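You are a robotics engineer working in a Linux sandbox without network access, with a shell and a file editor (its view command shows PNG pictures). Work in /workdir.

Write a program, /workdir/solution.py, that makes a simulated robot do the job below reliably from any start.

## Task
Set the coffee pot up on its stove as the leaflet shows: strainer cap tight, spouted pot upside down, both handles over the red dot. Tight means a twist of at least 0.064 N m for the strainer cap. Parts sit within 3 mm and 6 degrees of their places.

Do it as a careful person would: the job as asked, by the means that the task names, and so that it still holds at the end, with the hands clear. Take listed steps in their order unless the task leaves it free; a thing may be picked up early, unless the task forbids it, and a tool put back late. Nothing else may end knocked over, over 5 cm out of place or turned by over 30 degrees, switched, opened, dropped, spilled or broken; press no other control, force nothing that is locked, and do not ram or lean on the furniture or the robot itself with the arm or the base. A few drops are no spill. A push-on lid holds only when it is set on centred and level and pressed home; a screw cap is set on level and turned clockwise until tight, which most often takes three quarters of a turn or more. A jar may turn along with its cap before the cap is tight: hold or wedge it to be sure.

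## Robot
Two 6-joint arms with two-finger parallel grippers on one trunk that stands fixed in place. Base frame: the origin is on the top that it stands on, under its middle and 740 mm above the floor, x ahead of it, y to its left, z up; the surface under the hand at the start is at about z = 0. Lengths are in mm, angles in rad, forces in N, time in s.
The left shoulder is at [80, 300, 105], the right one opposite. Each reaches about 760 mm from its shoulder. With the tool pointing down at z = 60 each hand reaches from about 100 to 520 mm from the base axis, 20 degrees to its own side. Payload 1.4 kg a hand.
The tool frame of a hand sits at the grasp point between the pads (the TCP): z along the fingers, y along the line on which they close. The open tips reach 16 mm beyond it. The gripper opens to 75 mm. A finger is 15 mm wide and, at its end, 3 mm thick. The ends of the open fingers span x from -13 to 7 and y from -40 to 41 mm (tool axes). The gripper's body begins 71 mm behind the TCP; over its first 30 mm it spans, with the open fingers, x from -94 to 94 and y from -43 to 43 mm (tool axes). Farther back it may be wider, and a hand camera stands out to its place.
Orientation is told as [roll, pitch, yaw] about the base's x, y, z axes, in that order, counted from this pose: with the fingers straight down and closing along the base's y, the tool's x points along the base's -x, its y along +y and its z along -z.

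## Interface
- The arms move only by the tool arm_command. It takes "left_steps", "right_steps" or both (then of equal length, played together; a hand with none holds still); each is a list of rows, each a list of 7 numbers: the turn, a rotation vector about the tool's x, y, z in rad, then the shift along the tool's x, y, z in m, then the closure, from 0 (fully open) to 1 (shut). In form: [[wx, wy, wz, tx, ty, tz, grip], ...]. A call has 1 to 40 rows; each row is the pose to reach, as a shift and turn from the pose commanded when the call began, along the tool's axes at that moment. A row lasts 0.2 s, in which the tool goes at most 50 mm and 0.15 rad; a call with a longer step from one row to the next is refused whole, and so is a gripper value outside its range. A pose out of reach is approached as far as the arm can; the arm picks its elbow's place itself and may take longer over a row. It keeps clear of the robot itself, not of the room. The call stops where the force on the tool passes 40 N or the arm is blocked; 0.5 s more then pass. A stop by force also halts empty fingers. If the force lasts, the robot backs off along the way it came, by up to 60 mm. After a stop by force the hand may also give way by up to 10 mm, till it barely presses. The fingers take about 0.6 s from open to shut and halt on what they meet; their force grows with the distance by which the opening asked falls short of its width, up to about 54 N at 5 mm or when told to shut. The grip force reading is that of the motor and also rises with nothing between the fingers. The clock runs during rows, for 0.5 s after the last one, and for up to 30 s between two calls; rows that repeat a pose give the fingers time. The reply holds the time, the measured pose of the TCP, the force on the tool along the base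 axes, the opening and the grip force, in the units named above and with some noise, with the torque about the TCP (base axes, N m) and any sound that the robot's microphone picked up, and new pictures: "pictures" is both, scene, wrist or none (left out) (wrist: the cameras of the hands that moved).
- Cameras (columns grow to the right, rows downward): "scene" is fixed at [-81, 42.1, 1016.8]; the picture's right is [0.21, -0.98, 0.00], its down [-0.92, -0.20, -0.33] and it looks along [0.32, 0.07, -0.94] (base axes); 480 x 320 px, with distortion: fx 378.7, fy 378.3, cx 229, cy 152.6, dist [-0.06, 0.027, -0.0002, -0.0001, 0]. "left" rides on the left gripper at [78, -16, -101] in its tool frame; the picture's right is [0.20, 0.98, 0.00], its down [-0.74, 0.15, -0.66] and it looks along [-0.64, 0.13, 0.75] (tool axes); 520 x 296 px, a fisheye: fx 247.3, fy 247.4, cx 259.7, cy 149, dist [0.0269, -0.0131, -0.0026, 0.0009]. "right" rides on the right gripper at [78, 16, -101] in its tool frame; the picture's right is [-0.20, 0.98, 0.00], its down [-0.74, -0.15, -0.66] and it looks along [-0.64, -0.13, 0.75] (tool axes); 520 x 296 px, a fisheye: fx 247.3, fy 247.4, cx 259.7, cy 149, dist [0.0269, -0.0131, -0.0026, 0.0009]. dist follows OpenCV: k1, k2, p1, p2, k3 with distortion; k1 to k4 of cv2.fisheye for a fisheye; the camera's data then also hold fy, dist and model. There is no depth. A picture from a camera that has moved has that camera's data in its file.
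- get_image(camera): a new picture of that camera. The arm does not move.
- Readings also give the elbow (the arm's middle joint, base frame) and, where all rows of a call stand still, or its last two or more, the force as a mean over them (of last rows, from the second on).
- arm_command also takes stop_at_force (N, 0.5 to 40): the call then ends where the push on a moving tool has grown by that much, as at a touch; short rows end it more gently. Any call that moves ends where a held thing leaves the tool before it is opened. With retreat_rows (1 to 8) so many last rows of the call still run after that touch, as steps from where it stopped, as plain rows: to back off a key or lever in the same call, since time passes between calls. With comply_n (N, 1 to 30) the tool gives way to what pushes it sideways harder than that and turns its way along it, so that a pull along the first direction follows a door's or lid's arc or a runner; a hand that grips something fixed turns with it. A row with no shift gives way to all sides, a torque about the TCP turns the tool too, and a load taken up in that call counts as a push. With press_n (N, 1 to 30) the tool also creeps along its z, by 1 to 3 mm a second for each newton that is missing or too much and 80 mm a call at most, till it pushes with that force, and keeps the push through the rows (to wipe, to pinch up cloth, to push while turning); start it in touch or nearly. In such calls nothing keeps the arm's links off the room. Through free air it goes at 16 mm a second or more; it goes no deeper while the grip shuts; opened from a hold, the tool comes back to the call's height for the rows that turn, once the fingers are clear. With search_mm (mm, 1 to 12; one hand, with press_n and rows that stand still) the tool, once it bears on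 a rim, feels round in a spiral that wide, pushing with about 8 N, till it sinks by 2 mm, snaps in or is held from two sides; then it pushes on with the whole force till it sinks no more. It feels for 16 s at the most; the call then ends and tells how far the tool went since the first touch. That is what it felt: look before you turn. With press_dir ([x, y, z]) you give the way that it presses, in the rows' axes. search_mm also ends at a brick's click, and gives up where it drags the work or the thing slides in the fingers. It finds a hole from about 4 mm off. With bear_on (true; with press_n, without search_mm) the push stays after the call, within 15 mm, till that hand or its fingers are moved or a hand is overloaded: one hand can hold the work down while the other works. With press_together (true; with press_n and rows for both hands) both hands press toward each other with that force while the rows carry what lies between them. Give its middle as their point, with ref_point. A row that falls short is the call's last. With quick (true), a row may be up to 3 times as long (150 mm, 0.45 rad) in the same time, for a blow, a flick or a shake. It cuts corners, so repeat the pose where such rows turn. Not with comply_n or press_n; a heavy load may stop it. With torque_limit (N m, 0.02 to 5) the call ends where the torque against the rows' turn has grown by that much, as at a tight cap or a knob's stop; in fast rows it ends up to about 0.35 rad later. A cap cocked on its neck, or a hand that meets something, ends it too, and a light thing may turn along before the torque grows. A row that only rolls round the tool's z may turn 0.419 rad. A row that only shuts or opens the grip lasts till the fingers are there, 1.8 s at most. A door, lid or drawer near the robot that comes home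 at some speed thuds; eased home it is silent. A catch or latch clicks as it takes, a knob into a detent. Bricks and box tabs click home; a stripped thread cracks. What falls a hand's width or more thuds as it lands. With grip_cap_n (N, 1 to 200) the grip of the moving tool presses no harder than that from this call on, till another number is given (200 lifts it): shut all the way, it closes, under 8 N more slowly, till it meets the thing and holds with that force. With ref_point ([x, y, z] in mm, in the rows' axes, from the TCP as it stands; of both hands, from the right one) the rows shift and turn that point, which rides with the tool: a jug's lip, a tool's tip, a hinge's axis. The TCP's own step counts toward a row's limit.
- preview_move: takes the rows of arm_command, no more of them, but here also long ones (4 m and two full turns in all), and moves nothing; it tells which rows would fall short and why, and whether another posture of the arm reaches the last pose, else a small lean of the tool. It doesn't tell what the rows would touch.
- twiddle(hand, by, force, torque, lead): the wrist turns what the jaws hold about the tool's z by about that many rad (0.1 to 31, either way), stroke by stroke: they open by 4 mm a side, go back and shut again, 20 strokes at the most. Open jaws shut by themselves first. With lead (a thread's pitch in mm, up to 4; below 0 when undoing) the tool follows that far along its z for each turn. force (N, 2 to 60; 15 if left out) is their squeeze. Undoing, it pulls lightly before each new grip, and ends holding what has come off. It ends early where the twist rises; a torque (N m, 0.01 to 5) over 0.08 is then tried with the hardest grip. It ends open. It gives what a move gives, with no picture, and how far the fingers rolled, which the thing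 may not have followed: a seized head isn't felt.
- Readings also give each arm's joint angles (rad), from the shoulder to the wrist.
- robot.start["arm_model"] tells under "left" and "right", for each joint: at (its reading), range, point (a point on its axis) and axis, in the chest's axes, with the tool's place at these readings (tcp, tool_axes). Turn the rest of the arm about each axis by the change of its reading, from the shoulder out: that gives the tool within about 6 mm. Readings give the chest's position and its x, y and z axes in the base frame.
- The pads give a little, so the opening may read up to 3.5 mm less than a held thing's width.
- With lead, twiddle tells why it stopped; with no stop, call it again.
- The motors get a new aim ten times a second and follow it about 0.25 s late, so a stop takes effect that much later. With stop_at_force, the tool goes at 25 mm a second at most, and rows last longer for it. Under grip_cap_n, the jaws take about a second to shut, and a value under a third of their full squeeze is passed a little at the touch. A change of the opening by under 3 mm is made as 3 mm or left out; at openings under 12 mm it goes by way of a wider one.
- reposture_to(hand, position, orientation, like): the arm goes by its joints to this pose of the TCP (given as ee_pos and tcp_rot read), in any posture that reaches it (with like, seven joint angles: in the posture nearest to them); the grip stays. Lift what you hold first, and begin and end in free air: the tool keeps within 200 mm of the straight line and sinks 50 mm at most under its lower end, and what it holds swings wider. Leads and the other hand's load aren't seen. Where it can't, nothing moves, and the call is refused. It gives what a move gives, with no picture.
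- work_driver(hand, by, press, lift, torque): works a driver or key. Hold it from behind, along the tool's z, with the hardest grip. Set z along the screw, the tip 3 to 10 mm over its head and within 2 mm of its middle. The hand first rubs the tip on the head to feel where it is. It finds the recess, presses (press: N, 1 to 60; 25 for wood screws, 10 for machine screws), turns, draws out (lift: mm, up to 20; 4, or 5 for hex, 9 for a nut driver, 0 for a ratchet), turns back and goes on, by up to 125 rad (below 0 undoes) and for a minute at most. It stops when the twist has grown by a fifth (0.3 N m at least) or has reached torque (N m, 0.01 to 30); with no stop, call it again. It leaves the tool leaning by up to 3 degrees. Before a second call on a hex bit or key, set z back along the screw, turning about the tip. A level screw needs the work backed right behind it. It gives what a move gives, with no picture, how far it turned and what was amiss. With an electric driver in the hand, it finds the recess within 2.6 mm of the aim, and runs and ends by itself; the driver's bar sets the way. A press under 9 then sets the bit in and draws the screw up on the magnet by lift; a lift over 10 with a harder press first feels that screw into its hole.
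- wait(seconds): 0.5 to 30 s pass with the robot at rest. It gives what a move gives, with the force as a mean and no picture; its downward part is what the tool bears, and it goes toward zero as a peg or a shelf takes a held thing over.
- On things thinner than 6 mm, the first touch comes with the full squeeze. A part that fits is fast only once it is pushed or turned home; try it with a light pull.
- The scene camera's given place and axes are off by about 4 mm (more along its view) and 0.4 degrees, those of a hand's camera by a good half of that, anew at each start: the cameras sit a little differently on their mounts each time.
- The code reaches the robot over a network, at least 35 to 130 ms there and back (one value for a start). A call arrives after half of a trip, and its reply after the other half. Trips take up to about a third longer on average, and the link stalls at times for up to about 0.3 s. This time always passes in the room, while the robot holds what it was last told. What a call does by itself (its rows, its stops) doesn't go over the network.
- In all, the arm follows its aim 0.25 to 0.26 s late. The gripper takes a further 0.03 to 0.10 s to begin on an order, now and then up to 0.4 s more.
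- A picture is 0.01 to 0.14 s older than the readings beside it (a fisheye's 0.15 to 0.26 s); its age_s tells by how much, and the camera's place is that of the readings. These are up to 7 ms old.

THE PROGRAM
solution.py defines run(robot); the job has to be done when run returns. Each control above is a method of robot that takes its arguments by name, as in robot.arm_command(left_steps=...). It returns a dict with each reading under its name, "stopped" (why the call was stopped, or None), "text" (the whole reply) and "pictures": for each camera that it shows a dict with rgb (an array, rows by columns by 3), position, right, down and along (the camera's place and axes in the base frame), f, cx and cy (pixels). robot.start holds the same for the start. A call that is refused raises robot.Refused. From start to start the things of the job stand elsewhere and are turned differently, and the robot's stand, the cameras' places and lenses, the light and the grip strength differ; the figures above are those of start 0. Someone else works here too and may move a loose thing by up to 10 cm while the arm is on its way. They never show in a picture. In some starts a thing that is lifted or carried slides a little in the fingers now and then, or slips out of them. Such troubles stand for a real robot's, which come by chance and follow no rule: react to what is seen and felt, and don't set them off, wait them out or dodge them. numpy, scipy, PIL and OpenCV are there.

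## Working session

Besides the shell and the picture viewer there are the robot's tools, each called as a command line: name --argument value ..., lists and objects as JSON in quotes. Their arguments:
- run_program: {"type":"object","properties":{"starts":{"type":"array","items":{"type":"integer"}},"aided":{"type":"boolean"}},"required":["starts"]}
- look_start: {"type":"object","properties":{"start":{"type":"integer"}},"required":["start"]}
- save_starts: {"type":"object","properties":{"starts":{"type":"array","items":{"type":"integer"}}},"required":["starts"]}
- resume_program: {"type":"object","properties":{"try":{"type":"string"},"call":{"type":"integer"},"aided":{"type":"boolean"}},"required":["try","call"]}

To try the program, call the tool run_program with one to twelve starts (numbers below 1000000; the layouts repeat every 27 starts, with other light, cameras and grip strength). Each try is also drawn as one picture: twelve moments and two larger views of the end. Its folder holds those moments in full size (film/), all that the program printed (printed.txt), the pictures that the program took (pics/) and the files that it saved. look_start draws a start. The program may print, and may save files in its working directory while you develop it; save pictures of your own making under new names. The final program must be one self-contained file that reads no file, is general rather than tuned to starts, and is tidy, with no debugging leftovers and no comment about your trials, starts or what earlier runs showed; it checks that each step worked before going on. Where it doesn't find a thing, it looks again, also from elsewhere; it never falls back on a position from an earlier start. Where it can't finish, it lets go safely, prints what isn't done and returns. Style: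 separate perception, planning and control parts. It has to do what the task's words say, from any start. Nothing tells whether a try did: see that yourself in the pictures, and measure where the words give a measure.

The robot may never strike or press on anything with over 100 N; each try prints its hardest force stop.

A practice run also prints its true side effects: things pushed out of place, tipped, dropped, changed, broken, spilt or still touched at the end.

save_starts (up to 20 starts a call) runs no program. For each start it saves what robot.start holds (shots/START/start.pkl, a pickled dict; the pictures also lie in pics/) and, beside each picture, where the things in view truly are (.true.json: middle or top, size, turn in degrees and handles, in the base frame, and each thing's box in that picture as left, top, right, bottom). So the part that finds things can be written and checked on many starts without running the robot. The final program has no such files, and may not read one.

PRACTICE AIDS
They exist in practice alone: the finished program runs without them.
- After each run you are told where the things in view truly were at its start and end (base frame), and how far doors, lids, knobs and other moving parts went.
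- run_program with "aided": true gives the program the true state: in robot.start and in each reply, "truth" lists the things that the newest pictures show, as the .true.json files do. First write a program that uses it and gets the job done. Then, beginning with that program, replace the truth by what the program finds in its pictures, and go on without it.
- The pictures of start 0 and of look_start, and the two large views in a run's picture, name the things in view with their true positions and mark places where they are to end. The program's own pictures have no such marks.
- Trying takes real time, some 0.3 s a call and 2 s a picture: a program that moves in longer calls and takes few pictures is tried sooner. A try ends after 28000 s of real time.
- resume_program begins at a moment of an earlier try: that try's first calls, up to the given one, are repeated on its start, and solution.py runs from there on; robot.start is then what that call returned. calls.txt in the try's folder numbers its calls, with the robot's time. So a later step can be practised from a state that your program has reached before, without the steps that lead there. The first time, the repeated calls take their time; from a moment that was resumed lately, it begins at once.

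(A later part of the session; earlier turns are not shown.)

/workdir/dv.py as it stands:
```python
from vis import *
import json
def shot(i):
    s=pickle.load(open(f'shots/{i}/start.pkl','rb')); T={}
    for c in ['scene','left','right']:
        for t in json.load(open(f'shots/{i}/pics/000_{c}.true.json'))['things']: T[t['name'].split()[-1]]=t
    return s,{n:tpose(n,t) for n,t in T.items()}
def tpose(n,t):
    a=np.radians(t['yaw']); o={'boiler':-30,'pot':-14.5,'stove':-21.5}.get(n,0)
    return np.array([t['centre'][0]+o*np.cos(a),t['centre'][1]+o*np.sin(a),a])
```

View /workdir/v/a.png

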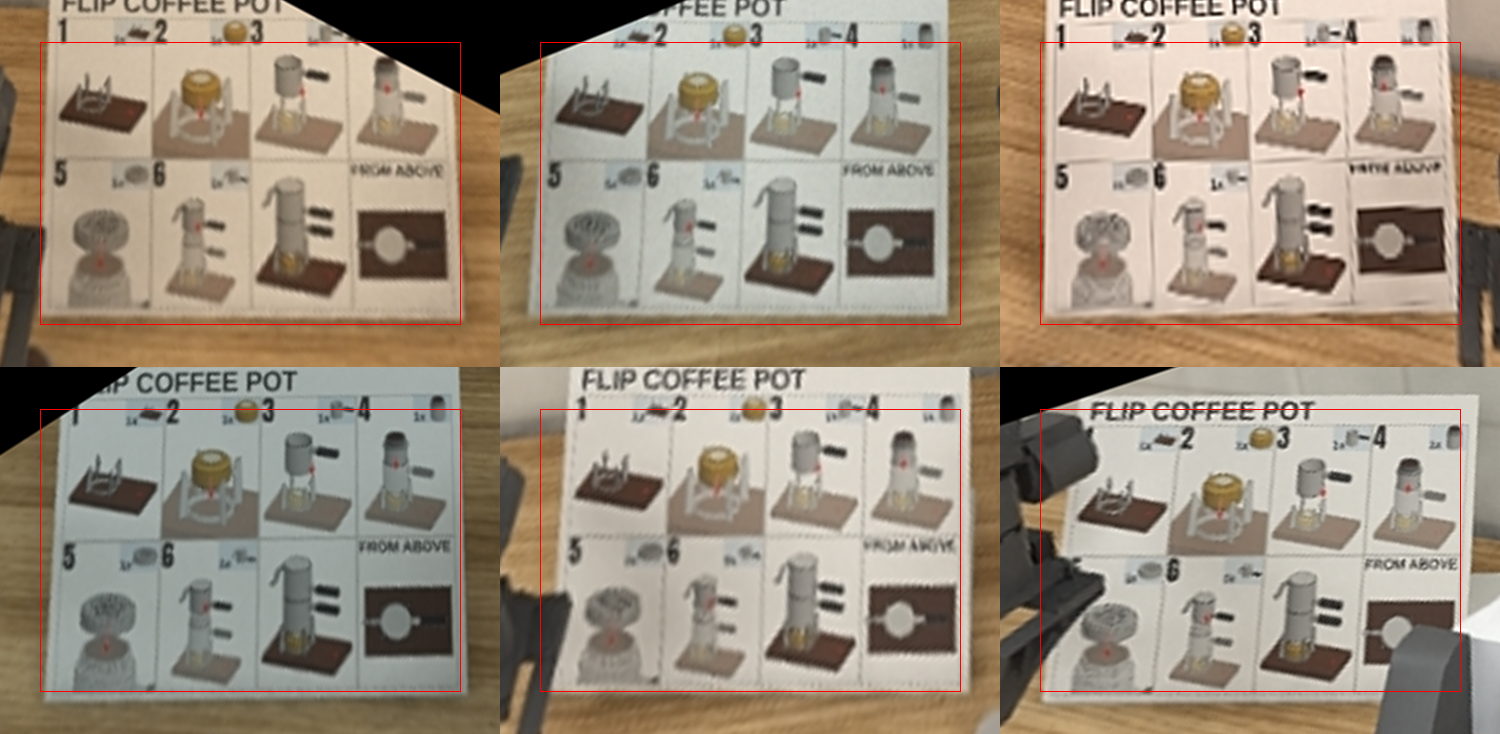

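```bash
cd /workdir; mkdir -p src; cat > src/1_geometry.py <<'EOF'
"""Sets a flip coffee pot up on its spirit stove.

The order is the leaflet's: burner into the ring, boiler onto the posts, basket into the
boiler, strainer cap screwed tight, spouted pot upside down on top, handles over the dot.

Parts of the file: geometry, models, perception, planning, control, the job.
Lengths are in mm, angles in rad, forces in N. Poses are 4 x 4 matrices.
"""
import itertools
from collections import namedtuple
from functools import partial
from math import acos, asin, atan2, cos, hypot, pi, radians, sin

import cv2
import numpy as np
from scipy.ndimage import gaussian_filter1d
from scipy.spatial.transform import Rotation


class Trouble(Exception):
    """A step could not be done."""


# ======================================================================================
# Geometry
# ======================================================================================

def rot_x(a):
    return np.array([[1, 0, 0], [0, cos(a), -sin(a)], [0, sin(a), cos(a)]])


def rot_y(a):
    return np.array([[cos(a), 0, sin(a)], [0, 1, 0], [-sin(a), 0, cos(a)]])


def rot_z(a):
    return np.array([[cos(a), -sin(a), 0], [sin(a), cos(a), 0], [0, 0, 1]])


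def pose(position=(0, 0, 0), rotation=None):
    matrix = np.eye(4)
    matrix[:3, 3] = position
    if rotation is not None:
        matrix[:3, :3] = rotation
    return matrix


def upright(x=0.0, y=0.0, z=0.0, yaw=0.0):
    return pose((x, y, z), rot_z(yaw))


def raised(matrix, height):
    return pose((0, 0, height)) @ matrix


def inverse(matrix):
    return pose(-matrix[:3, :3].T @ matrix[:3, 3], matrix[:3, :3].T)


def carry(matrix, points):
    return np.asarray(points, float) @ matrix[:3, :3].T + matrix[:3, 3]


def from_twist(twist):
    """The pose of a shift and a rotation vector."""
    return pose(twist[:3], cv2.Rodrigues(np.array(twist[3:], float))[0])


def to_twist(matrix):
    return np.concatenate([matrix[:3, 3], cv2.Rodrigues(matrix[:3, :3].copy())[0].ravel()])


def yaw_of(matrix):
    return atan2(matrix[1, 0] - matrix[0, 1], matrix[0, 0] + matrix[1, 1])


def tilt_of(matrix):
    return acos(min(1.0, matrix[2, 2]))


def wrap(angle):
    return (angle + pi) % (2 * pi) - pi


def norm(vectors):
    return np.linalg.norm(vectors, axis=-1)


def unit(vectors):
    return vectors / (norm(vectors)[..., None] + 1e-12)


def ring(radius, z, count, x=0.0):
    angles = np.arange(count) * 2 * pi / count
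    return np.column_stack([x + radius * np.cos(angles), radius * np.sin(angles), np.full(count, z)])


def lattice(xs, ys, zs):
    return np.array(list(itertools.product(xs, ys, zs)), float)


class Solid:
    """A box, or an upright cylinder, with its middle and half sizes."""

    def __init__(self, frame, half, is_round):
        self.frame, self.half, self.is_round = frame, np.array(half, float), is_round

    def placed(self, frame):
        return Solid(frame @ self.frame, self.half, self.is_round)

    def local(self, points):
        return (points - self.frame[:3, 3]) @ self.frame[:3, :3]

    def distance(self, points):
        local = np.abs(self.local(points))
        if self.is_round:
            local = np.stack([np.hypot(local[..., 0], local[..., 1]), local[..., 2]], -1)
        beyond = local - self.half[-local.shape[-1]:]
        return norm(np.maximum(beyond, 0)) + np.minimum(beyond.max(-1), 0)

    def hides(self, points, eye, grow):
        """Which points the solid, grown on all sides, hides from the eye."""
        start = self.local(points)
        way = self.local(eye) - start + 1e-9
        half = self.half + grow
        low, high = (-half - start) / way, (half - start) / way
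        enter, leave = np.minimum(low, high).max(-1), np.maximum(low, high).min(-1)
        if self.is_round:
            a = (way[:, :2] ** 2).sum(1)
            b = (way[:, :2] * start[:, :2]).sum(1)
            root = np.sqrt(np.maximum(b * b - a * ((start[:, :2] ** 2).sum(1) - half[0] ** 2), 0))
            enter, leave = np.maximum(enter, (-b - root) / a), np.minimum(leave, (-b + root) / a)
        return (enter < leave) & (leave > 0) & (enter < 1)

    def outline(self):
        """Points along the edges."""
        x, y, z = self.half
        if self.is_round:
            return carry(self.frame, np.vstack([ring(x, h, 12) for h in (-z, 0, z)]))
        return carry(self.frame, lattice((-x, 0, x), (-y, y), (-z, z)))


def cylinder(radius, bottom, top):
    return Solid(pose((0, 0, (bottom + top) / 2)), (radius, radius, (top - bottom) / 2), True)


def box(low, high):
    low, high = np.array(low, float), np.array(high, float)
    return Solid(pose((low + high) / 2), (high - low) / 2, False)


EOF
cat > src/2_models.py <<'EOF'
# ======================================================================================
# Models: the robot
# ======================================================================================

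HANDS = ("left", "right")
MIRROR = {"left": -1, "right": 1}
FOOT = {"left": np.array([60.0, 300.0, 0.0]), "right": np.array([60.0, -300.0, 0.0])}
SHOULDER_OUT, SHOULDER_UP, UPPER_ARM, WRIST_DROP = 20.0, 105.0, 264.0, 74.0
FOREARM, ELBOW_CRANK = hypot(245, 60), atan2(60, 245)
WRIST_IN_TOOL = np.array([-44.0, 0.0, -166.3])
MOVING_JOINTS = [0, 1, 3, 4, 5, 6]
JOINT_LOW = np.array([-2.583, -1.535, 0.035, -1.535, 0.035, -2.059])
JOINT_HIGH = np.array([3.019, 2.059, 3.054, 1.535, 3.106, 2.059])
DOWN = np.diag([-1.0, 1.0, -1.0])
FULL_OPENING = 75.0
CAMERA_IN_TOOL = {
    hand: pose((78.2, 16.1 * m, -99.8), rot_z(m * 0.2049) @ rot_y(-0.7163) @ rot_z(pi / 2))
    for hand, m in MIRROR.items()}

# A finger from its end back: z, the x of its two edges, and its thickness (tool axes).
FINGER_PROFILE = np.array([[15.5, -4, 6.5, 3], [0, -19, 8, 6], [-20, -38, 9, 10],
                           [-40, -62, 10, 19], [-58, -98, 10, 27], [-80, -98, 10, 27]])


def arm_chain(hand, q):
    """The tool's pose, and a point on each joint's axis with the axes."""
    m = MIRROR[hand]
    swing = rot_z(m * q[0])
    out, side, up = swing.T
    shoulder = FOOT[hand] + SHOULDER_OUT * out + SHOULDER_UP * up
    elbow = shoulder + UPPER_ARM * (sin(q[1]) * out + cos(q[1]) * up)
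    slope = q[1] + q[2] - ELBOW_CRANK
    knuckle = elbow + FOREARM * (sin(slope) * out + cos(slope) * up)
    pitched = swing @ rot_y(q[1] + q[2] + q[3] - pi)
    wrist = knuckle - WRIST_DROP * pitched[:, 2]
    turned = pitched @ rot_x(-m * (q[4] - pi / 2)) @ rot_z(-m * q[5])
    tool = pose(wrist - turned @ DOWN @ WRIST_IN_TOOL, turned @ DOWN)
    points = np.array([FOOT[hand], shoulder, elbow, knuckle, wrist, wrist])
    axes = np.array([m * up, side, side, side, -m * pitched[:, 0], -m * turned[:, 2]])
    return tool, points, axes


def tool_pose(hand, q):
    return arm_chain(hand, q)[0]


def jacobian(hand, q):
    tool, points, axes = arm_chain(hand, q)
    return np.vstack([np.cross(axes, tool[:3, 3] - points).T, axes.T])


def joints_for(hand, tool):
    """The joint angles, elbow up, for a pose of the tool; None beyond the arm's length."""
    m = MIRROR[hand]
    x, y, z = carry(tool, WRIST_IN_TOOL) - FOOT[hand]
    swing = atan2(y, x)
    rest = rot_z(-swing) @ tool[:3, :3] @ DOWN
    pitch = atan2(rest[0, 2], rest[2, 2])
    out = hypot(x, y) - SHOULDER_OUT + WRIST_DROP * sin(pitch)
    up = z - SHOULDER_UP + WRIST_DROP * cos(pitch)
    cosine = (out ** 2 + up ** 2 - UPPER_ARM ** 2 - FOREARM ** 2) / (2 * UPPER_ARM * FOREARM)
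    if abs(cosine) > 0.985:
        return None
    bend = acos(cosine)
    lift = atan2(out, up) - atan2(FOREARM * sin(bend), UPPER_ARM + FOREARM * cosine)
    elbow = bend + ELBOW_CRANK
    return np.array([m * swing, lift, elbow, pitch + pi - lift - elbow,
                     pi / 2 + m * asin(rest[1, 2]), -m * atan2(rest[1, 0], rest[1, 1])])


def finger_balls(opening):
    """Balls (x, y, z, radius) that fill both fingers, in the tool frame."""
    balls = []
    for z in (14, 10, 5, 0, -6, -12, -20, -29, -40, -55, -70):
        back, front, thick = (np.interp(-z, -FINGER_PROFILE[:, 0], FINGER_PROFILE[:, k])
                              for k in (1, 2, 3))
        radius = thick / 2
        for x in np.linspace(back + radius, front - radius, 3 if z > -10 else 5):
            balls += [(x, side * (opening / 2 + radius), z, radius) for side in (-1, 1)]
    return np.array(balls)


def palm_balls(hand):
    """Balls round the gripper's body and its camera, in the tool frame."""
    y = CAMERA_IN_TOOL[hand][1, 3]
    return np.array([(x, side, -96, 27) for x in (-12, -45, -78) for side in (-30, 0, 30)]
                    + [(-44, 0, -135, 36), (15, y / 2, -122, 14), (45, y, -122, 14), (84, y, -109, 24)])


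def link_balls(points, axes, m):
    """Balls along the upper arm (the first six), the forearm and the wrist."""
    _, shoulder, elbow, knuckle, wrist, _ = points
    centres = np.vstack([np.linspace(shoulder, elbow, 6), np.linspace(elbow, knuckle, 7),
                         wrist, wrist - m * 55 * axes[4]])
    return np.column_stack([centres, [42] * 6 + [52, 42, 36, 34, 34, 38, 46, 38, 40]])


def arm_balls(hand, q, fingers, tool=None):
    """Balls round a whole arm: 15 for its links, then the hand's."""
    read_tool, points, axes = arm_chain(hand, q)
    balls = np.vstack([palm_balls(hand), fingers])
    balls[:, :3] = carry(read_tool if tool is None else tool, balls[:, :3])
    return np.vstack([link_balls(points, axes, MIRROR[hand]), balls])


MAST = [cylinder(52, 0, 75), cylinder(30, 0, 1000)]
ARM_STANDS = [solid.placed(pose(FOOT[hand])) for hand in HANDS
              for solid in (box((-38, -102, 0), (38, 102, 20)), cylinder(50, 0, 110))]


# ======================================================================================
# Models: the things
# ======================================================================================
# A thing's frame lies on its axis at its foot; x points to the handle or to the red dot.

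BRIGHTNESS, WARMTH, REDNESS, BLUE = range(4)

# An outline to fit: points with their outward directions and tangents, the picture channel
# it shows in, the sign of the step outward, and from which side it can be used.
Edge = namedtuple("Edge", "points outward tangent channel sign side")

# solids: its shape. edges: for the exact fit. patches: (material, points) for the search.
Thing = namedtuple("Thing", "height has_yaw solids edges patches")


def round_edge(radius, z, channel, sign, side="all", x=0.0, count=48):
    outward = ring(1, 0, count)
    return Edge(ring(radius, z, count, x), outward, np.cross((0, 0, 1), outward), channel, sign, side)


def straight_edge(start, end, outward, channel, sign, side="all", count=20):
    points = np.linspace(start, end, count + 2)[1:-1]
    return Edge(points, np.tile(outward, (count, 1)), np.tile(unit(points[1] - points[0]), (count, 1)),
                channel, sign, side)


def board_edges(z, side):
    corners = [(-55, -51.8, z), (98, -51.8, z), (98, 51.8, z), (-55, 51.8, z)]
    outward = [(0, -1, 0), (1, 0, 0), (0, 1, 0), (-1, 0, 0)]
    return [straight_edge(corners[k], corners[(k + 1) % 4], outward[k], BRIGHTNESS, 1, side)
            for k in range(4)]


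def can(handle_z, rim_z, extra=()):
    """The boiler and the pot: a metal can with a black handle."""
    handle = [straight_edge((47, 0, handle_z), (86, 0, handle_z), (0, 6.8 * side, 0),
                            BRIGHTNESS, 1, "rod", 12) for side in (-1, 1)]
    return Thing(
        60, True,
        [cylinder(28, 0, 60), box((28, -7, handle_z - 6), (88, 7, handle_z + 6)), *extra],
        [round_edge(28.1, rim_z, WARMTH, 1, count=64)] + handle,
        [("metal", np.vstack([ring(21, 60, 10), ring(9, 60, 4)])),
         ("wood", ring(39, 60, 14)[1:]),
         ("black", lattice((52, 62, 72, 82), [0], [handle_z])),
         ("wood", np.vstack([lattice((60, 80), (-17, 17), [handle_z]), (100, 0, handle_z)]))])


THINGS = {
    "stove": Thing(
        67, True,
        [box((-55, -52, 0), (98, 52, 14))]
        + [box((27, -2, 14), (39, 2, 67)).placed(upright(yaw=pi / 4 + k * pi / 2)) for k in range(4)],
        board_edges(14, "far") + board_edges(0, "near")
        + [round_edge(27.3, 20.5, BRIGHTNESS, -1, "far"), round_edge(24, 20.5, BRIGHTNESS, 1, "near"),
           round_edge(7, 14, REDNESS, -1, x=80.7, count=20)],
        [("brown", np.vstack([lattice((-46, 0, 44, 66, 90), (-43, 43), [14]),
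                              lattice((-46, 44, 60), (-12, 12), [14])])),
         ("red", ring(2, 14, 3, 80.7)),
         ("wood", np.vstack([lattice((-40, 0, 40, 80), (-68, 68), [7]),
                             lattice((-71, 114), (-30, 30), [7])]))]),
    "burner": Thing(
        24, False, [cylinder(22, 0, 17), cylinder(17, 0, 24)],
        [round_edge(11.1, 23.5, BLUE, -1, count=32)],
        [("metal", ring(4, 24, 4)), ("brass", ring(18, 21, 10)), ("wood", ring(38, 14, 10))]),
    "boiler": can(47, 60),
    "basket": Thing(
        68, False, [cylinder(26, 0, 50), cylinder(28, 49, 53), cylinder(23.5, 50, 67)],
        [round_edge(21.3, 66.5, BRIGHTNESS, 1), round_edge(28.3, 50.5, WARMTH, 1, "near")],
        [("brown", np.vstack([ring(14, 66, 8), ring(5, 66, 3)])), ("metal", ring(24.5, 64, 12)),
         ("wood", ring(43, 58, 12))]),
    "cap": Thing(
        13, False, [cylinder(25.4, 0, 12.5)],
        [round_edge(25.3, 12.1, WARMTH, 1, count=64)],
        [("bright metal", ring(21, 13, 10)), ("metal", ring(10, 13, 6)), ("wood", ring(33, 12, 12))]),
    "pot": can(18, 58.8, [box((-59, -5, 14), (-28, 5, 56))]),
}

# The leaflet leans back from its foot at y = -96; the wall is behind it.
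LEAFLET_FACE = pose((0, -96, 0), rot_x(radians(60)))
LEAFLET_SOLIDS = [box((-212, 0, -12), (212, 308, 0)).placed(LEAFLET_FACE),
                  box((-212, -20, 0), (212, 98, 130)), box((-212, 50, 0), (212, 98, 265))]
LEAFLET_PATCHES = [
    ("bright metal", carry(LEAFLET_FACE, np.vstack([lattice(range(-190, 200, 38), [12], [0]),
                                                    lattice((-196, 196), (30, 130, 170, 280), [0]),
                                                    lattice((-100, 2, 100), (50, 110, 200), [0])]))),
    ("brown", carry(LEAFLET_FACE, [(-140, 190, 0), (-160, 194, 0), (65, 45, 0), (180, 52, 0),
                                   (125, 50, 0), (175, 90, 0), (125, 92, 0)])),
    ("wood", np.vstack([lattice(range(-200, 201, 50), [-112], [0]), lattice((-232, 232), [-90], [0])]))]

# Outlines of the open fingers as their own hand's camera sees them.
FINGER_EDGES = [edge for side in (-1, 1) for edge in (
    straight_edge((-5.5, 37.5 * side, 14), (-30, 37.5 * side, -12), (-1, 0, 1), BRIGHTNESS, 1),
    straight_edge((6.6, 40.6 * side, 14), (8.5, 46 * side, -12), (1, side, 0), BRIGHTNESS, 1))]


EOF
cat > src/3_perception.py <<'EOF'
# ======================================================================================
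# Perception: pictures
# ======================================================================================

def ramp(values, start, end):
    return np.clip((values - start) / (end - start), 0, 1)


def sample(image, pixels, outside=0.0):
    pixels = np.asarray(pixels, np.float32)
    rows = pixels.reshape(len(pixels), -1, 2)
    return cv2.remap(image, rows[..., 0], rows[..., 1], cv2.INTER_LINEAR,
                     borderValue=outside).reshape(pixels.shape[:-1])


class Picture:
    """A picture with its lens, balanced on the colour of the table."""

    def __init__(self, data, usual_wood=None):
        axes = np.array([data["right"], data["down"], data["along"]], float).T
        self.pose = pose(data["position"], Rotation.from_matrix(axes).as_matrix())
        self.focal = np.array([data["f"], data.get("fy", data["f"])])
        self.centre = np.array([data["cx"], data["cy"]])
        self.distortion = np.array(data.get("dist", np.zeros(5)), float)
        self.is_fisheye = data.get("model") == "fisheye"
        rgb = np.asarray(data["rgb"], np.float32) + 4
        self.wood = self.table_colour(rgb, usual_wood)
        self.balanced = rgb / self.wood
        red, green, blue = np.moveaxis(self.balanced * np.float32([165, 135, 95]), -1, 0)
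        self.channels = [(red + 2 * green + blue) / 4, red - blue, red - green, blue.copy()]
        self.usable = np.ones(rgb.shape[:2], np.float32)
        if self.is_fisheye:
            rows, columns = np.indices(rgb.shape[:2])
            self.usable[np.hypot(columns - self.centre[0], rows - self.centre[1]) > 250] = 0

    @staticmethod
    def table_colour(rgb, usual):
        red, green, blue = np.moveaxis(rgb, -1, 0)
        tint, hue = (red - blue) / (red + blue), (green - blue) / np.maximum(red - blue, 1)
        wood = (tint > 0.13) & (tint < 0.45) & (hue > 0.48) & (hue < 0.9) & (green > 70)
        if wood.mean() < 0.05:
            return np.float32([169, 139, 99]) if usual is None else usual
        return np.median(rgb[wood], axis=0)

    def pixels(self, points):
        """Where points, given in the camera's frame, show; far outside where they cannot."""
        x, y, z = np.moveaxis(points, -1, 0)
        k = self.distortion
        if self.is_fisheye:
            radius = np.hypot(x, y) + 1e-9
            angle = np.arctan2(radius, z)
            square = angle ** 2
            scale = angle * (1 + square * (k[0] + square * (k[1] + square * (k[2] + square * k[3])))) / radius
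            flat, is_seen = np.stack([x * scale, y * scale], -1), angle < 1.4
        else:
            x, y = x / np.maximum(z, 1), y / np.maximum(z, 1)
            square = x * x + y * y
            scale = 1 + square * (k[0] + square * (k[1] + square * k[4]))
            flat = np.stack([x * scale + 2 * k[2] * x * y + k[3] * (square + 2 * x * x),
                             y * scale + 2 * k[3] * x * y + k[2] * (square + 2 * y * y)], -1)
            is_seen = square < 2.2
        return np.where(is_seen[..., None], flat * self.focal + self.centre, -999.0)

    def project(self, points):
        return self.pixels(carry(inverse(self.pose), points))

    def mask_hull(self, points, grow=0):
        """Marks the hull of points, given in the camera's frame, as of no use."""
        pixels = self.pixels(points)
        pixels = pixels[pixels[:, 0] > -900]
        if len(pixels) > 2:
            hull = cv2.convexHull(np.round(pixels).astype(np.int32))
            cv2.fillConvexPoly(self.usable, hull, 0)
            if grow:
                cv2.polylines(self.usable, [hull], True, 0, 2 * grow)

    def mask_balls(self, balls):
        for *centre, radius in balls:
            centre = carry(inverse(self.pose), centre)
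            if centre[2] > 1.5 * radius:
                self.mask_hull(centre + ring(radius, 0, 10))

    def mask_solids(self, solids):
        for solid in solids:
            self.mask_hull(carry(inverse(self.pose), solid.outline()))

    def mask_fingers(self, tool_in_camera, opening):
        for side, k in itertools.product((-1, 1), range(len(FINGER_PROFILE) - 1)):
            corners = [(x, side * (opening / 2 + y), z) for z, back, front, thick in FINGER_PROFILE[k:k + 2]
                       for x in (back, front) for y in (0, thick)]
            self.mask_hull(carry(tool_in_camera, corners), grow=4)
        self.mask_hull(carry(tool_in_camera, lattice((-98, 10), range(-70, 71, 20), (-66, -90))))

    def materials(self):
        """For each material, from -1 to 1 how well a pixel agrees with it; 0 where hidden."""
        red, green, blue = np.moveaxis(np.log(cv2.GaussianBlur(self.balanced, (0, 0), 0.5)), -1, 0)
        light, cold = green, blue - red
        reddish = red - green + 0.35 * cold
        metal = ramp(cold, 0.2, 0.4)
        brown = ramp(reddish, 0.02, 0.06) * ramp(light, -0.1, -0.35) * ramp(cold, 0.48, 0.36)
        black = ramp(light, -0.35, -0.75)
        brass = ramp(cold, -0.05, -0.28) * ramp(reddish, 0.1, 0.03)
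        chances = {
            "metal": metal, "bright metal": metal * ramp(light, -0.55, -0.25),
            "brown": brown, "black": black, "brass": brass, "red": ramp(reddish, 0.12, 0.24),
            "wood": ramp(cold, 0.32, 0.14) * (1 - black) * ramp(reddish, 0.09, 0.05) * (1 - 0.5 * brass)}
        return {name: ((2 * chance - 1) * self.usable).astype(np.float32)
                for name, chance in chances.items()}


# ======================================================================================
# Perception: finding things by their colours
# ======================================================================================

Find = namedtuple("Find", "score x y yaw")


def find(picture, materials, patches, area, step, turns, strictness=0.5, count=1):
    """The best places on the table, within (x0, y0, x1, y1), for a set of coloured patches."""
    margin = int(max(norm(points[:, :2]).max() for _, points in patches) / step) + 2
    xs, ys = np.arange(area[0], area[2], step), np.arange(area[1], area[3], step)
    grid = np.stack(np.meshgrid(area[0] + step * np.arange(-margin, len(xs) + margin),
                                area[1] + step * np.arange(-margin, len(ys) + margin), [0.0],
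                                indexing="ij"), -1)[:, :, 0]
    layers = {(material, z): sample(materials[material], picture.project(grid + (0, 0, z)))
              for material, points in patches for z in set(points[:, 2])}
    best, best_yaw = np.full((len(xs), len(ys)), -1.0), np.zeros((len(xs), len(ys)))
    for yaw in np.arange(turns) * 2 * pi / turns:
        agreements = []
        for material, points in patches:
            cells = np.round(carry(upright(yaw=yaw), points) / step).astype(int) + margin
            agreements.append(sum(layers[material, z][i:i + len(xs), j:j + len(ys)]
                                  for (i, j, _), z in zip(cells, points[:, 2])) / len(points))
        score = (1 - strictness) * np.mean(agreements, 0) + strictness * np.min(agreements, 0)
        best_yaw[score > best] = yaw
        best = np.maximum(best, score)
    best = cv2.GaussianBlur(best, (0, 0), 0.7)
    finds = []
    for _ in range(count):
        i, j = np.unravel_index(best.argmax(), best.shape)
        finds.append(Find(float(best[i, j]), xs[i], ys[j], best_yaw[i, j]))
        best[np.hypot(*np.meshgrid(xs - xs[i], ys - ys[j], indexing="ij")) < 45] = -1
    return finds


EOF
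cat > lib.py <<'EOF'
import glob as _g
exec(compile(''.join(open(f).read() for f in sorted(_g.glob('/workdir/src/[0-9]_*.py'))),'src','exec'))
import pickle, json
np.set_printoptions(precision=2,suppress=True,linewidth=170)
from dv import shot, tpose
from vis import grid
EOF
cat > t_det.py <<'EOF'
from lib import *
import time,sys
s,T=shot(0)
for h in HANDS:
    q=np.array(s[h+'_joint angles'])[MOVING_JOINTS]; t=tool_pose(h,q); print(t[:3,3]-s[h+'_ee_pos'],np.abs(joints_for(h,t)-q).max(),to_twist(inverse(t@CAMERA_IN_TOOL[h])@Picture(s['pictures'][h]).pose)*[1,1,1,1e3,1e3,1e3])
AREA=(-150,-850,800,850); ims=[]; t0=time.time()
for i in range(int(sys.argv[1]),int(sys.argv[2])):
    s,T=shot(i); p=Picture(s['pictures']['scene'])
    for h in HANDS: p.mask_balls(arm_balls(h,np.array(s[h+'_joint angles'])[MOVING_JOINTS],finger_balls(75)))
    p.mask_solids(MAST+ARM_STANDS); M=p.materials(); out='%2d'%i
    f=find(p,M,LEAFLET_PATCHES,(-500,-1000,1000,1000),12,90,0.2)[0]
    out+=' leaf %.2f'%f.score+(' %3.0f %3.0f'%(hypot(f.x-T['leaflet'][0],f.y-T['leaflet'][1]),np.degrees(wrap(f.yaw-T['leaflet'][2]))) if 'leaflet' in T else ' (%d %d %d)'%(f.x,f.y,np.degrees(f.yaw)))
    p.mask_solids([x.placed(upright(f.x,f.y,0,f.yaw)) for x in LEAFLET_SOLIDS]); M=p.materials()
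    im=(s['pictures']['scene']['rgb'][...,::-1]*(0.55+0.45*p.usable[...,None])).astype(np.uint8).copy()
    for n,th in THINGS.items():
        fs=find(p,M,th.patches,AREA,4,48 if th.has_yaw else 1,count=4)
        def lab(f):
            for k in THINGS:
                if hypot(f.x-T[k][0],f.y-T[k][1])<(25 if k==n else 45): return k
            return '?'
        tr=[f.score for f in fs if lab(f)==n]; fa=[f for f in fs if lab(f)=='?']; ot=[f for f in fs if lab(f) not in (n,'?')]
        out+=' | %s %4s ?%5.2f o%5.2f'%(n[:3],'%.2f'%tr[0] if tr else '-',fa[0].score if fa else -1,ot[0].score if ot else -1)
    print(out); ims.append(im)
print(time.time()-t0)
cv2.imwrite('v/a.png',grid(ims[8:17],3))
EOF
python3 t_det.py 0 34
```

```text
[ 0.052  0.39  -0.004] 6.661338147750939e-16 [-0.149 -0.277  0.088  0.584 -1.217 -0.464]
[-0.406 -0.3    0.03 ] 2.220446049250313e-16 [ 0.744  0.782  0.3    0.803  0.584 -0.604]
 0 leaf 0.58   9   1 | sto 0.85 ? 0.44 o-1.00 | bur 0.75 ? 0.14 o-1.00 | boi 0.20 ? 0.21 o 0.71 | bas 0.19 ? 0.12 o-1.00 | cap 0.74 ? 0.26 o 0.55 | pot 0.69 ? 0.22 o 0.27
 1 leaf 0.58  13   3 | sto 0.95 ? 0.36 o-1.00 | bur 0.60 ? 0.14 o-1.00 | boi 0.83 ? 0.26 o 0.79 | bas 0.18 ? 0.12 o-1.00 | cap 0.45 ? 0.26 o 0.59 | pot 0.81 ? 0.22 o 0.82
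 2 leaf 0.56   8   1 | sto 0.93 ? 0.36 o-1.00 | bur 0.66 ? 0.10 o-1.00 | boi 0.76 ? 0.21 o 0.73 | bas 0.17 ? 0.08 o-1.00 | cap    - ? 0.24 o 0.57 | pot 0.69 ? 0.21 o 0.76
 3 leaf 0.52   6   0 | sto 0.91 ? 0.43 o-1.00 | bur 0.70 ? 0.12 o-1.00 | boi 0.72 ? 0.20 o 0.84 | bas 0.15 ? 0.10 o-1.00 | cap 0.60 ? 0.23 o 0.60 | pot 0.84 ? 0.23 o 0.69
 4 leaf 0.46   4   5 | sto 0.93 ? 0.38 o-1.00 | bur 0.55 ? 0.14 o-1.00 | boi 0.79 ? 0.29 o 0.75 | bas    - ? 0.12 o-1.00 | cap 0.77 ? 0.25 o 0.55 | pot 0.77 ? 0.31 o 0.76
 5 leaf 0.49   8  -2 | sto 0.11 ? 0.14 o-1.00 | bur 0.59 ? 0.09 o-1.00 | boi 0.23 ? 0.26 o 0.84 | bas 0.15 ? 0.09 o 0.09 | cap    - ? 0.20 o 0.61 | pot 0.82 ? 0.27 o 0.23
 6 leaf 0.54   7   0 | sto 0.93 ? 0.35 o-1.00 | bur 0.48 ? 0.13 o-1.00 | boi 0.77 ? 0.23 o 0.20 | bas 0.37 ? 0.09 o-1.00 | cap 0.80 ? 0.21 o 0.49 | pot    - ? 0.26 o 0.71
 7 leaf 0.47  13  -2 | sto 0.19 ? 0.13 o-1.00 | bur 0.23 ? 0.10 o-1.00 | boi    - ? 0.25 o 0.84 | bas 0.10 ? 0.10 o-1.00 | cap    - ? 0.23 o 0.66 | pot 0.91 ? 0.27 o-1.00
 8 leaf 0.41 (-224 80 80) | sto 0.96 ? 0.33 o-1.00 | bur 0.56 ? 0.13 o-1.00 | boi 0.51 ? 0.19 o 0.63 | bas 0.65 ? 0.13 o-1.00 | cap 0.80 ? 0.24 o 0.34 | pot 0.74 ? 0.19 o 0.50
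 9 leaf 0.46   7   1 | sto 0.86 ? 0.36 o-1.00 | bur 0.46 ? 0.10 o-1.00 | boi 0.79 ? 0.22 o-1.00 | bas 0.08 ? 0.08 o-1.00 | cap    - ? 0.23 o 0.64 | pot    - ? 0.22 o 0.80
10 leaf 0.57 (664 -100 312) | sto 0.83 ? 0.40 o-1.00 | bur 0.45 ? 0.12 o-1.00 | boi 0.78 ? 0.24 o 0.65 | bas 0.17 ? 0.09 o-1.00 | cap 0.80 ? 0.18 o 0.54 | pot 0.78 ? 0.24 o 0.61
11 leaf 0.63  16   2 | sto 0.90 ? 0.44 o-1.00 | bur 0.74 ? 0.10 o-1.00 | boi 0.90 ? 0.35 o 0.59 | bas    - ? 0.10 o-1.00 | cap 0.73 ? 0.20 o 0.57 | pot 0.72 ? 0.38 o 0.82
12 leaf 0.54   5   3 | sto 0.87 ? 0.37 o-1.00 | bur 0.63 ? 0.14 o-1.00 | boi 0.79 ? 0.22 o 0.83 | bas 0.50 ? 0.10 o-1.00 | cap 0.83 ? 0.24 o 0.56 | pot 0.80 ? 0.19 o 0.79
13 leaf 0.51   5   0 | sto 0.92 ? 0.37 o-1.00 | bur 0.70 ? 0.14 o-1.00 | boi 0.39 ? 0.21 o 0.76 | bas 0.30 ? 0.13 o-1.00 | cap    - ? 0.25 o 0.51 | pot 0.76 ? 0.19 o 0.33
14 leaf 0.39  15  -2 | sto 0.73 ? 0.30 o-1.00 | bur 0.38 ? 0.09 o-1.00 | boi 0.82 ? 0.24 o 0.72 | bas 0.18 ? 0.09 o-1.00 | cap 0.80 ? 0.25 o 0.51 | pot 0.70 ? 0.29 o 0.75
15 leaf 0.56   6  -1 | sto 0.93 ? 0.35 o-1.00 | bur 0.78 ? 0.14 o-1.00 | boi 0.63 ? 0.24 o 0.76 | bas    - ? 0.11 o-1.00 | cap 0.79 ? 0.28 o 0.59 | pot 0.71 ? 0.30 o 0.62
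16 leaf 0.42  30  -2 | sto 0.64 ? 0.38 o-1.00 | bur 0.27 ? 0.11 o-1.00 | boi 0.76 ? 0.35 o 0.58 | bas    - ? 0.15 o-1.00 | cap 0.72 ? 0.21 o 0.64 | pot 0.86 ? 0.37 o 0.51
17 leaf 0.49  10   1 | sto 0.84 ? 0.39 o-1.00 | bur 0.58 ? 0.12 o-1.00 | boi 0.50 ? 0.27 o 0.85 | bas 0.48 ? 0.11 o-1.00 | cap 0.82 ? 0.28 o 0.60 | pot 0.88 ? 0.28 o 0.47
18 leaf 0.35   9   2 | sto 0.91 ? 0.41 o-1.00 | bur 0.11 ? 0.13 o-1.00 | boi 0.76 ? 0.22 o 0.65 | bas 0.09 ? 0.12 o-1.00 | cap 0.59 ? 0.19 o 0.41 | pot 0.81 ? 0.25 o 0.77
19 leaf 0.64  16   1 | sto 0.94 ? 0.40 o-1.00 | bur 0.63 ? 0.09 o-1.00 | boi 0.73 ? 0.35 o 0.79 | bas 0.29 ? 0.10 o-1.00 | cap 0.80 ? 0.12 o 0.55 | pot 0.79 ? 0.32 o 0.70
20 leaf 0.55   5   1 | sto 0.11 ? 0.14 o-1.00 | bur 0.68 ? 0.09 o-1.00 | boi 0.36 ? 0.26 o 0.78 | bas    - ? 0.08 o-1.00 | cap    - ? 0.24 o 0.60 | pot 0.84 ? 0.29 o 0.37
21 leaf 0.55  15   2 | sto 0.79 ? 0.35 o-1.00 | bur 0.20 ? 0.09 o-1.00 | boi 0.62 ? 0.28 o 0.46 | bas 0.16 ? 0.08 o-1.00 | cap    - ? 0.47 o-1.00 | pot 0.52 ? 0.27 o 0.34
22 leaf 0.63  20   0 | sto 0.68 ? 0.37 o-1.00 | bur 0.51 ? 0.09 o-1.00 | boi 0.87 ? 0.30 o 0.84 | bas    - ? 0.09 o-1.00 | cap 0.36 ? 0.11 o 0.51 | pot 0.85 ? 0.29 o 0.79
23 leaf 0.58   9   1 | sto 0.92 ? 0.38 o-1.00 | bur 0.63 ? 0.14 o-1.00 | boi 0.84 ? 0.22 o 0.75 | bas 0.57 ? 0.13 o-1.00 | cap 0.39 ? 0.23 o 0.52 | pot 0.75 ? 0.20 o 0.75
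24 leaf 0.58  17   1 | sto 0.87 ? 0.33 o-1.00 | bur 0.63 ? 0.13 o-1.00 | boi    - ? 0.29 o 0.63 | bas    - ? 0.11 o-1.00 | cap 0.81 ? 0.21 o 0.50 | pot 0.60 ? 0.29 o-1.00
25 leaf 0.62  15   3 | sto 0.94 ? 0.42 o-1.00 | bur 0.59 ? 0.09 o-1.00 | boi 0.81 ? 0.29 o 0.90 | bas 0.14 ? 0.10 o-1.00 | cap 0.65 ? 0.26 o 0.56 | pot 0.86 ? 0.27 o 0.78
26 leaf 0.55   9  -1 | sto 0.94 ? 0.43 o-1.00 | bur 0.49 ? 0.08 o-1.00 | boi 0.93 ? 0.33 o-1.00 | bas 0.22 ? 0.09 o 0.08 | cap 0.38 ? 0.22 o 0.55 | pot    - ? 0.25 o 0.78
27 leaf 0.62   9   1 | sto 0.53 ? 0.21 o-1.00 | bur    - ? 0.10 o-1.00 | boi 0.52 ? 0.31 o 0.77 | bas 0.32 ? 0.08 o-1.00 | cap 0.74 ? 0.25 o 0.48 | pot 0.80 ? 0.30 o 0.48
28 leaf 0.48  13  -1 | sto 0.94 ? 0.35 o-1.00 | bur 0.60 ? 0.12 o-1.00 | boi 0.81 ? 0.26 o 0.74 | bas 0.28 ? 0.11 o-1.00 | cap 0.53 ? 0.26 o 0.56 | pot 0.73 ? 0.25 o 0.83
29 leaf 0.32  15   1 | sto 0.82 ? 0.24 o-1.00 | bur 0.48 ? 0.12 o-1.00 | boi 0.87 ? 0.23 o 0.70 | bas    - ? 0.09 o-1.00 | cap    - ? 0.23 o 0.65 | pot 0.64 ? 0.28 o 0.86
30 leaf 0.73   6   0 | sto 0.88 ? 0.39 o-1.00 | bur 0.36 ? 0.08 o-1.00 | boi    - ? 0.30 o-1.00 | bas 0.14 ? 0.10 o-1.00 | cap    - ? 0.49 o-1.00 | pot 0.22 ? 0.29 o-1.00
31 leaf 0.50   4   1 | sto 0.94 ? 0.38 o-1.00 | bur 0.44 ? 0.14 o-1.00 | boi 0.82 ? 0.24 o 0.77 | bas    - ? 0.12 o-1.00 | cap 0.78 ? 0.31 o 0.62 | pot 0.76 ? 0.24 o 0.74
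32 leaf 0.57   8   2 | sto 0.93 ? 0.36 o-1.00 | bur 0.68 ? 0.15 o-1.00 | boi 0.85 ? 0.25 o 0.81 | bas 0.20 ? 0.13 o-1.00 | cap 0.71 ? 0.24 o 0.61 | pot 0.81 ? 0.29 o 0.82
33 leaf 0.47  11   0 | sto 0.93 ? 0.39 o-1.00 | bur 0.62 ? 0.14 o-1.00 | boi 0.87 ? 0.18 o 0.52 | bas 0.56 ? 0.13 o-1.00 | cap 0.41 ? 0.18 o 0.57 | pot 0.63 ? 0.17 o 0.86
17.647306442260742
```

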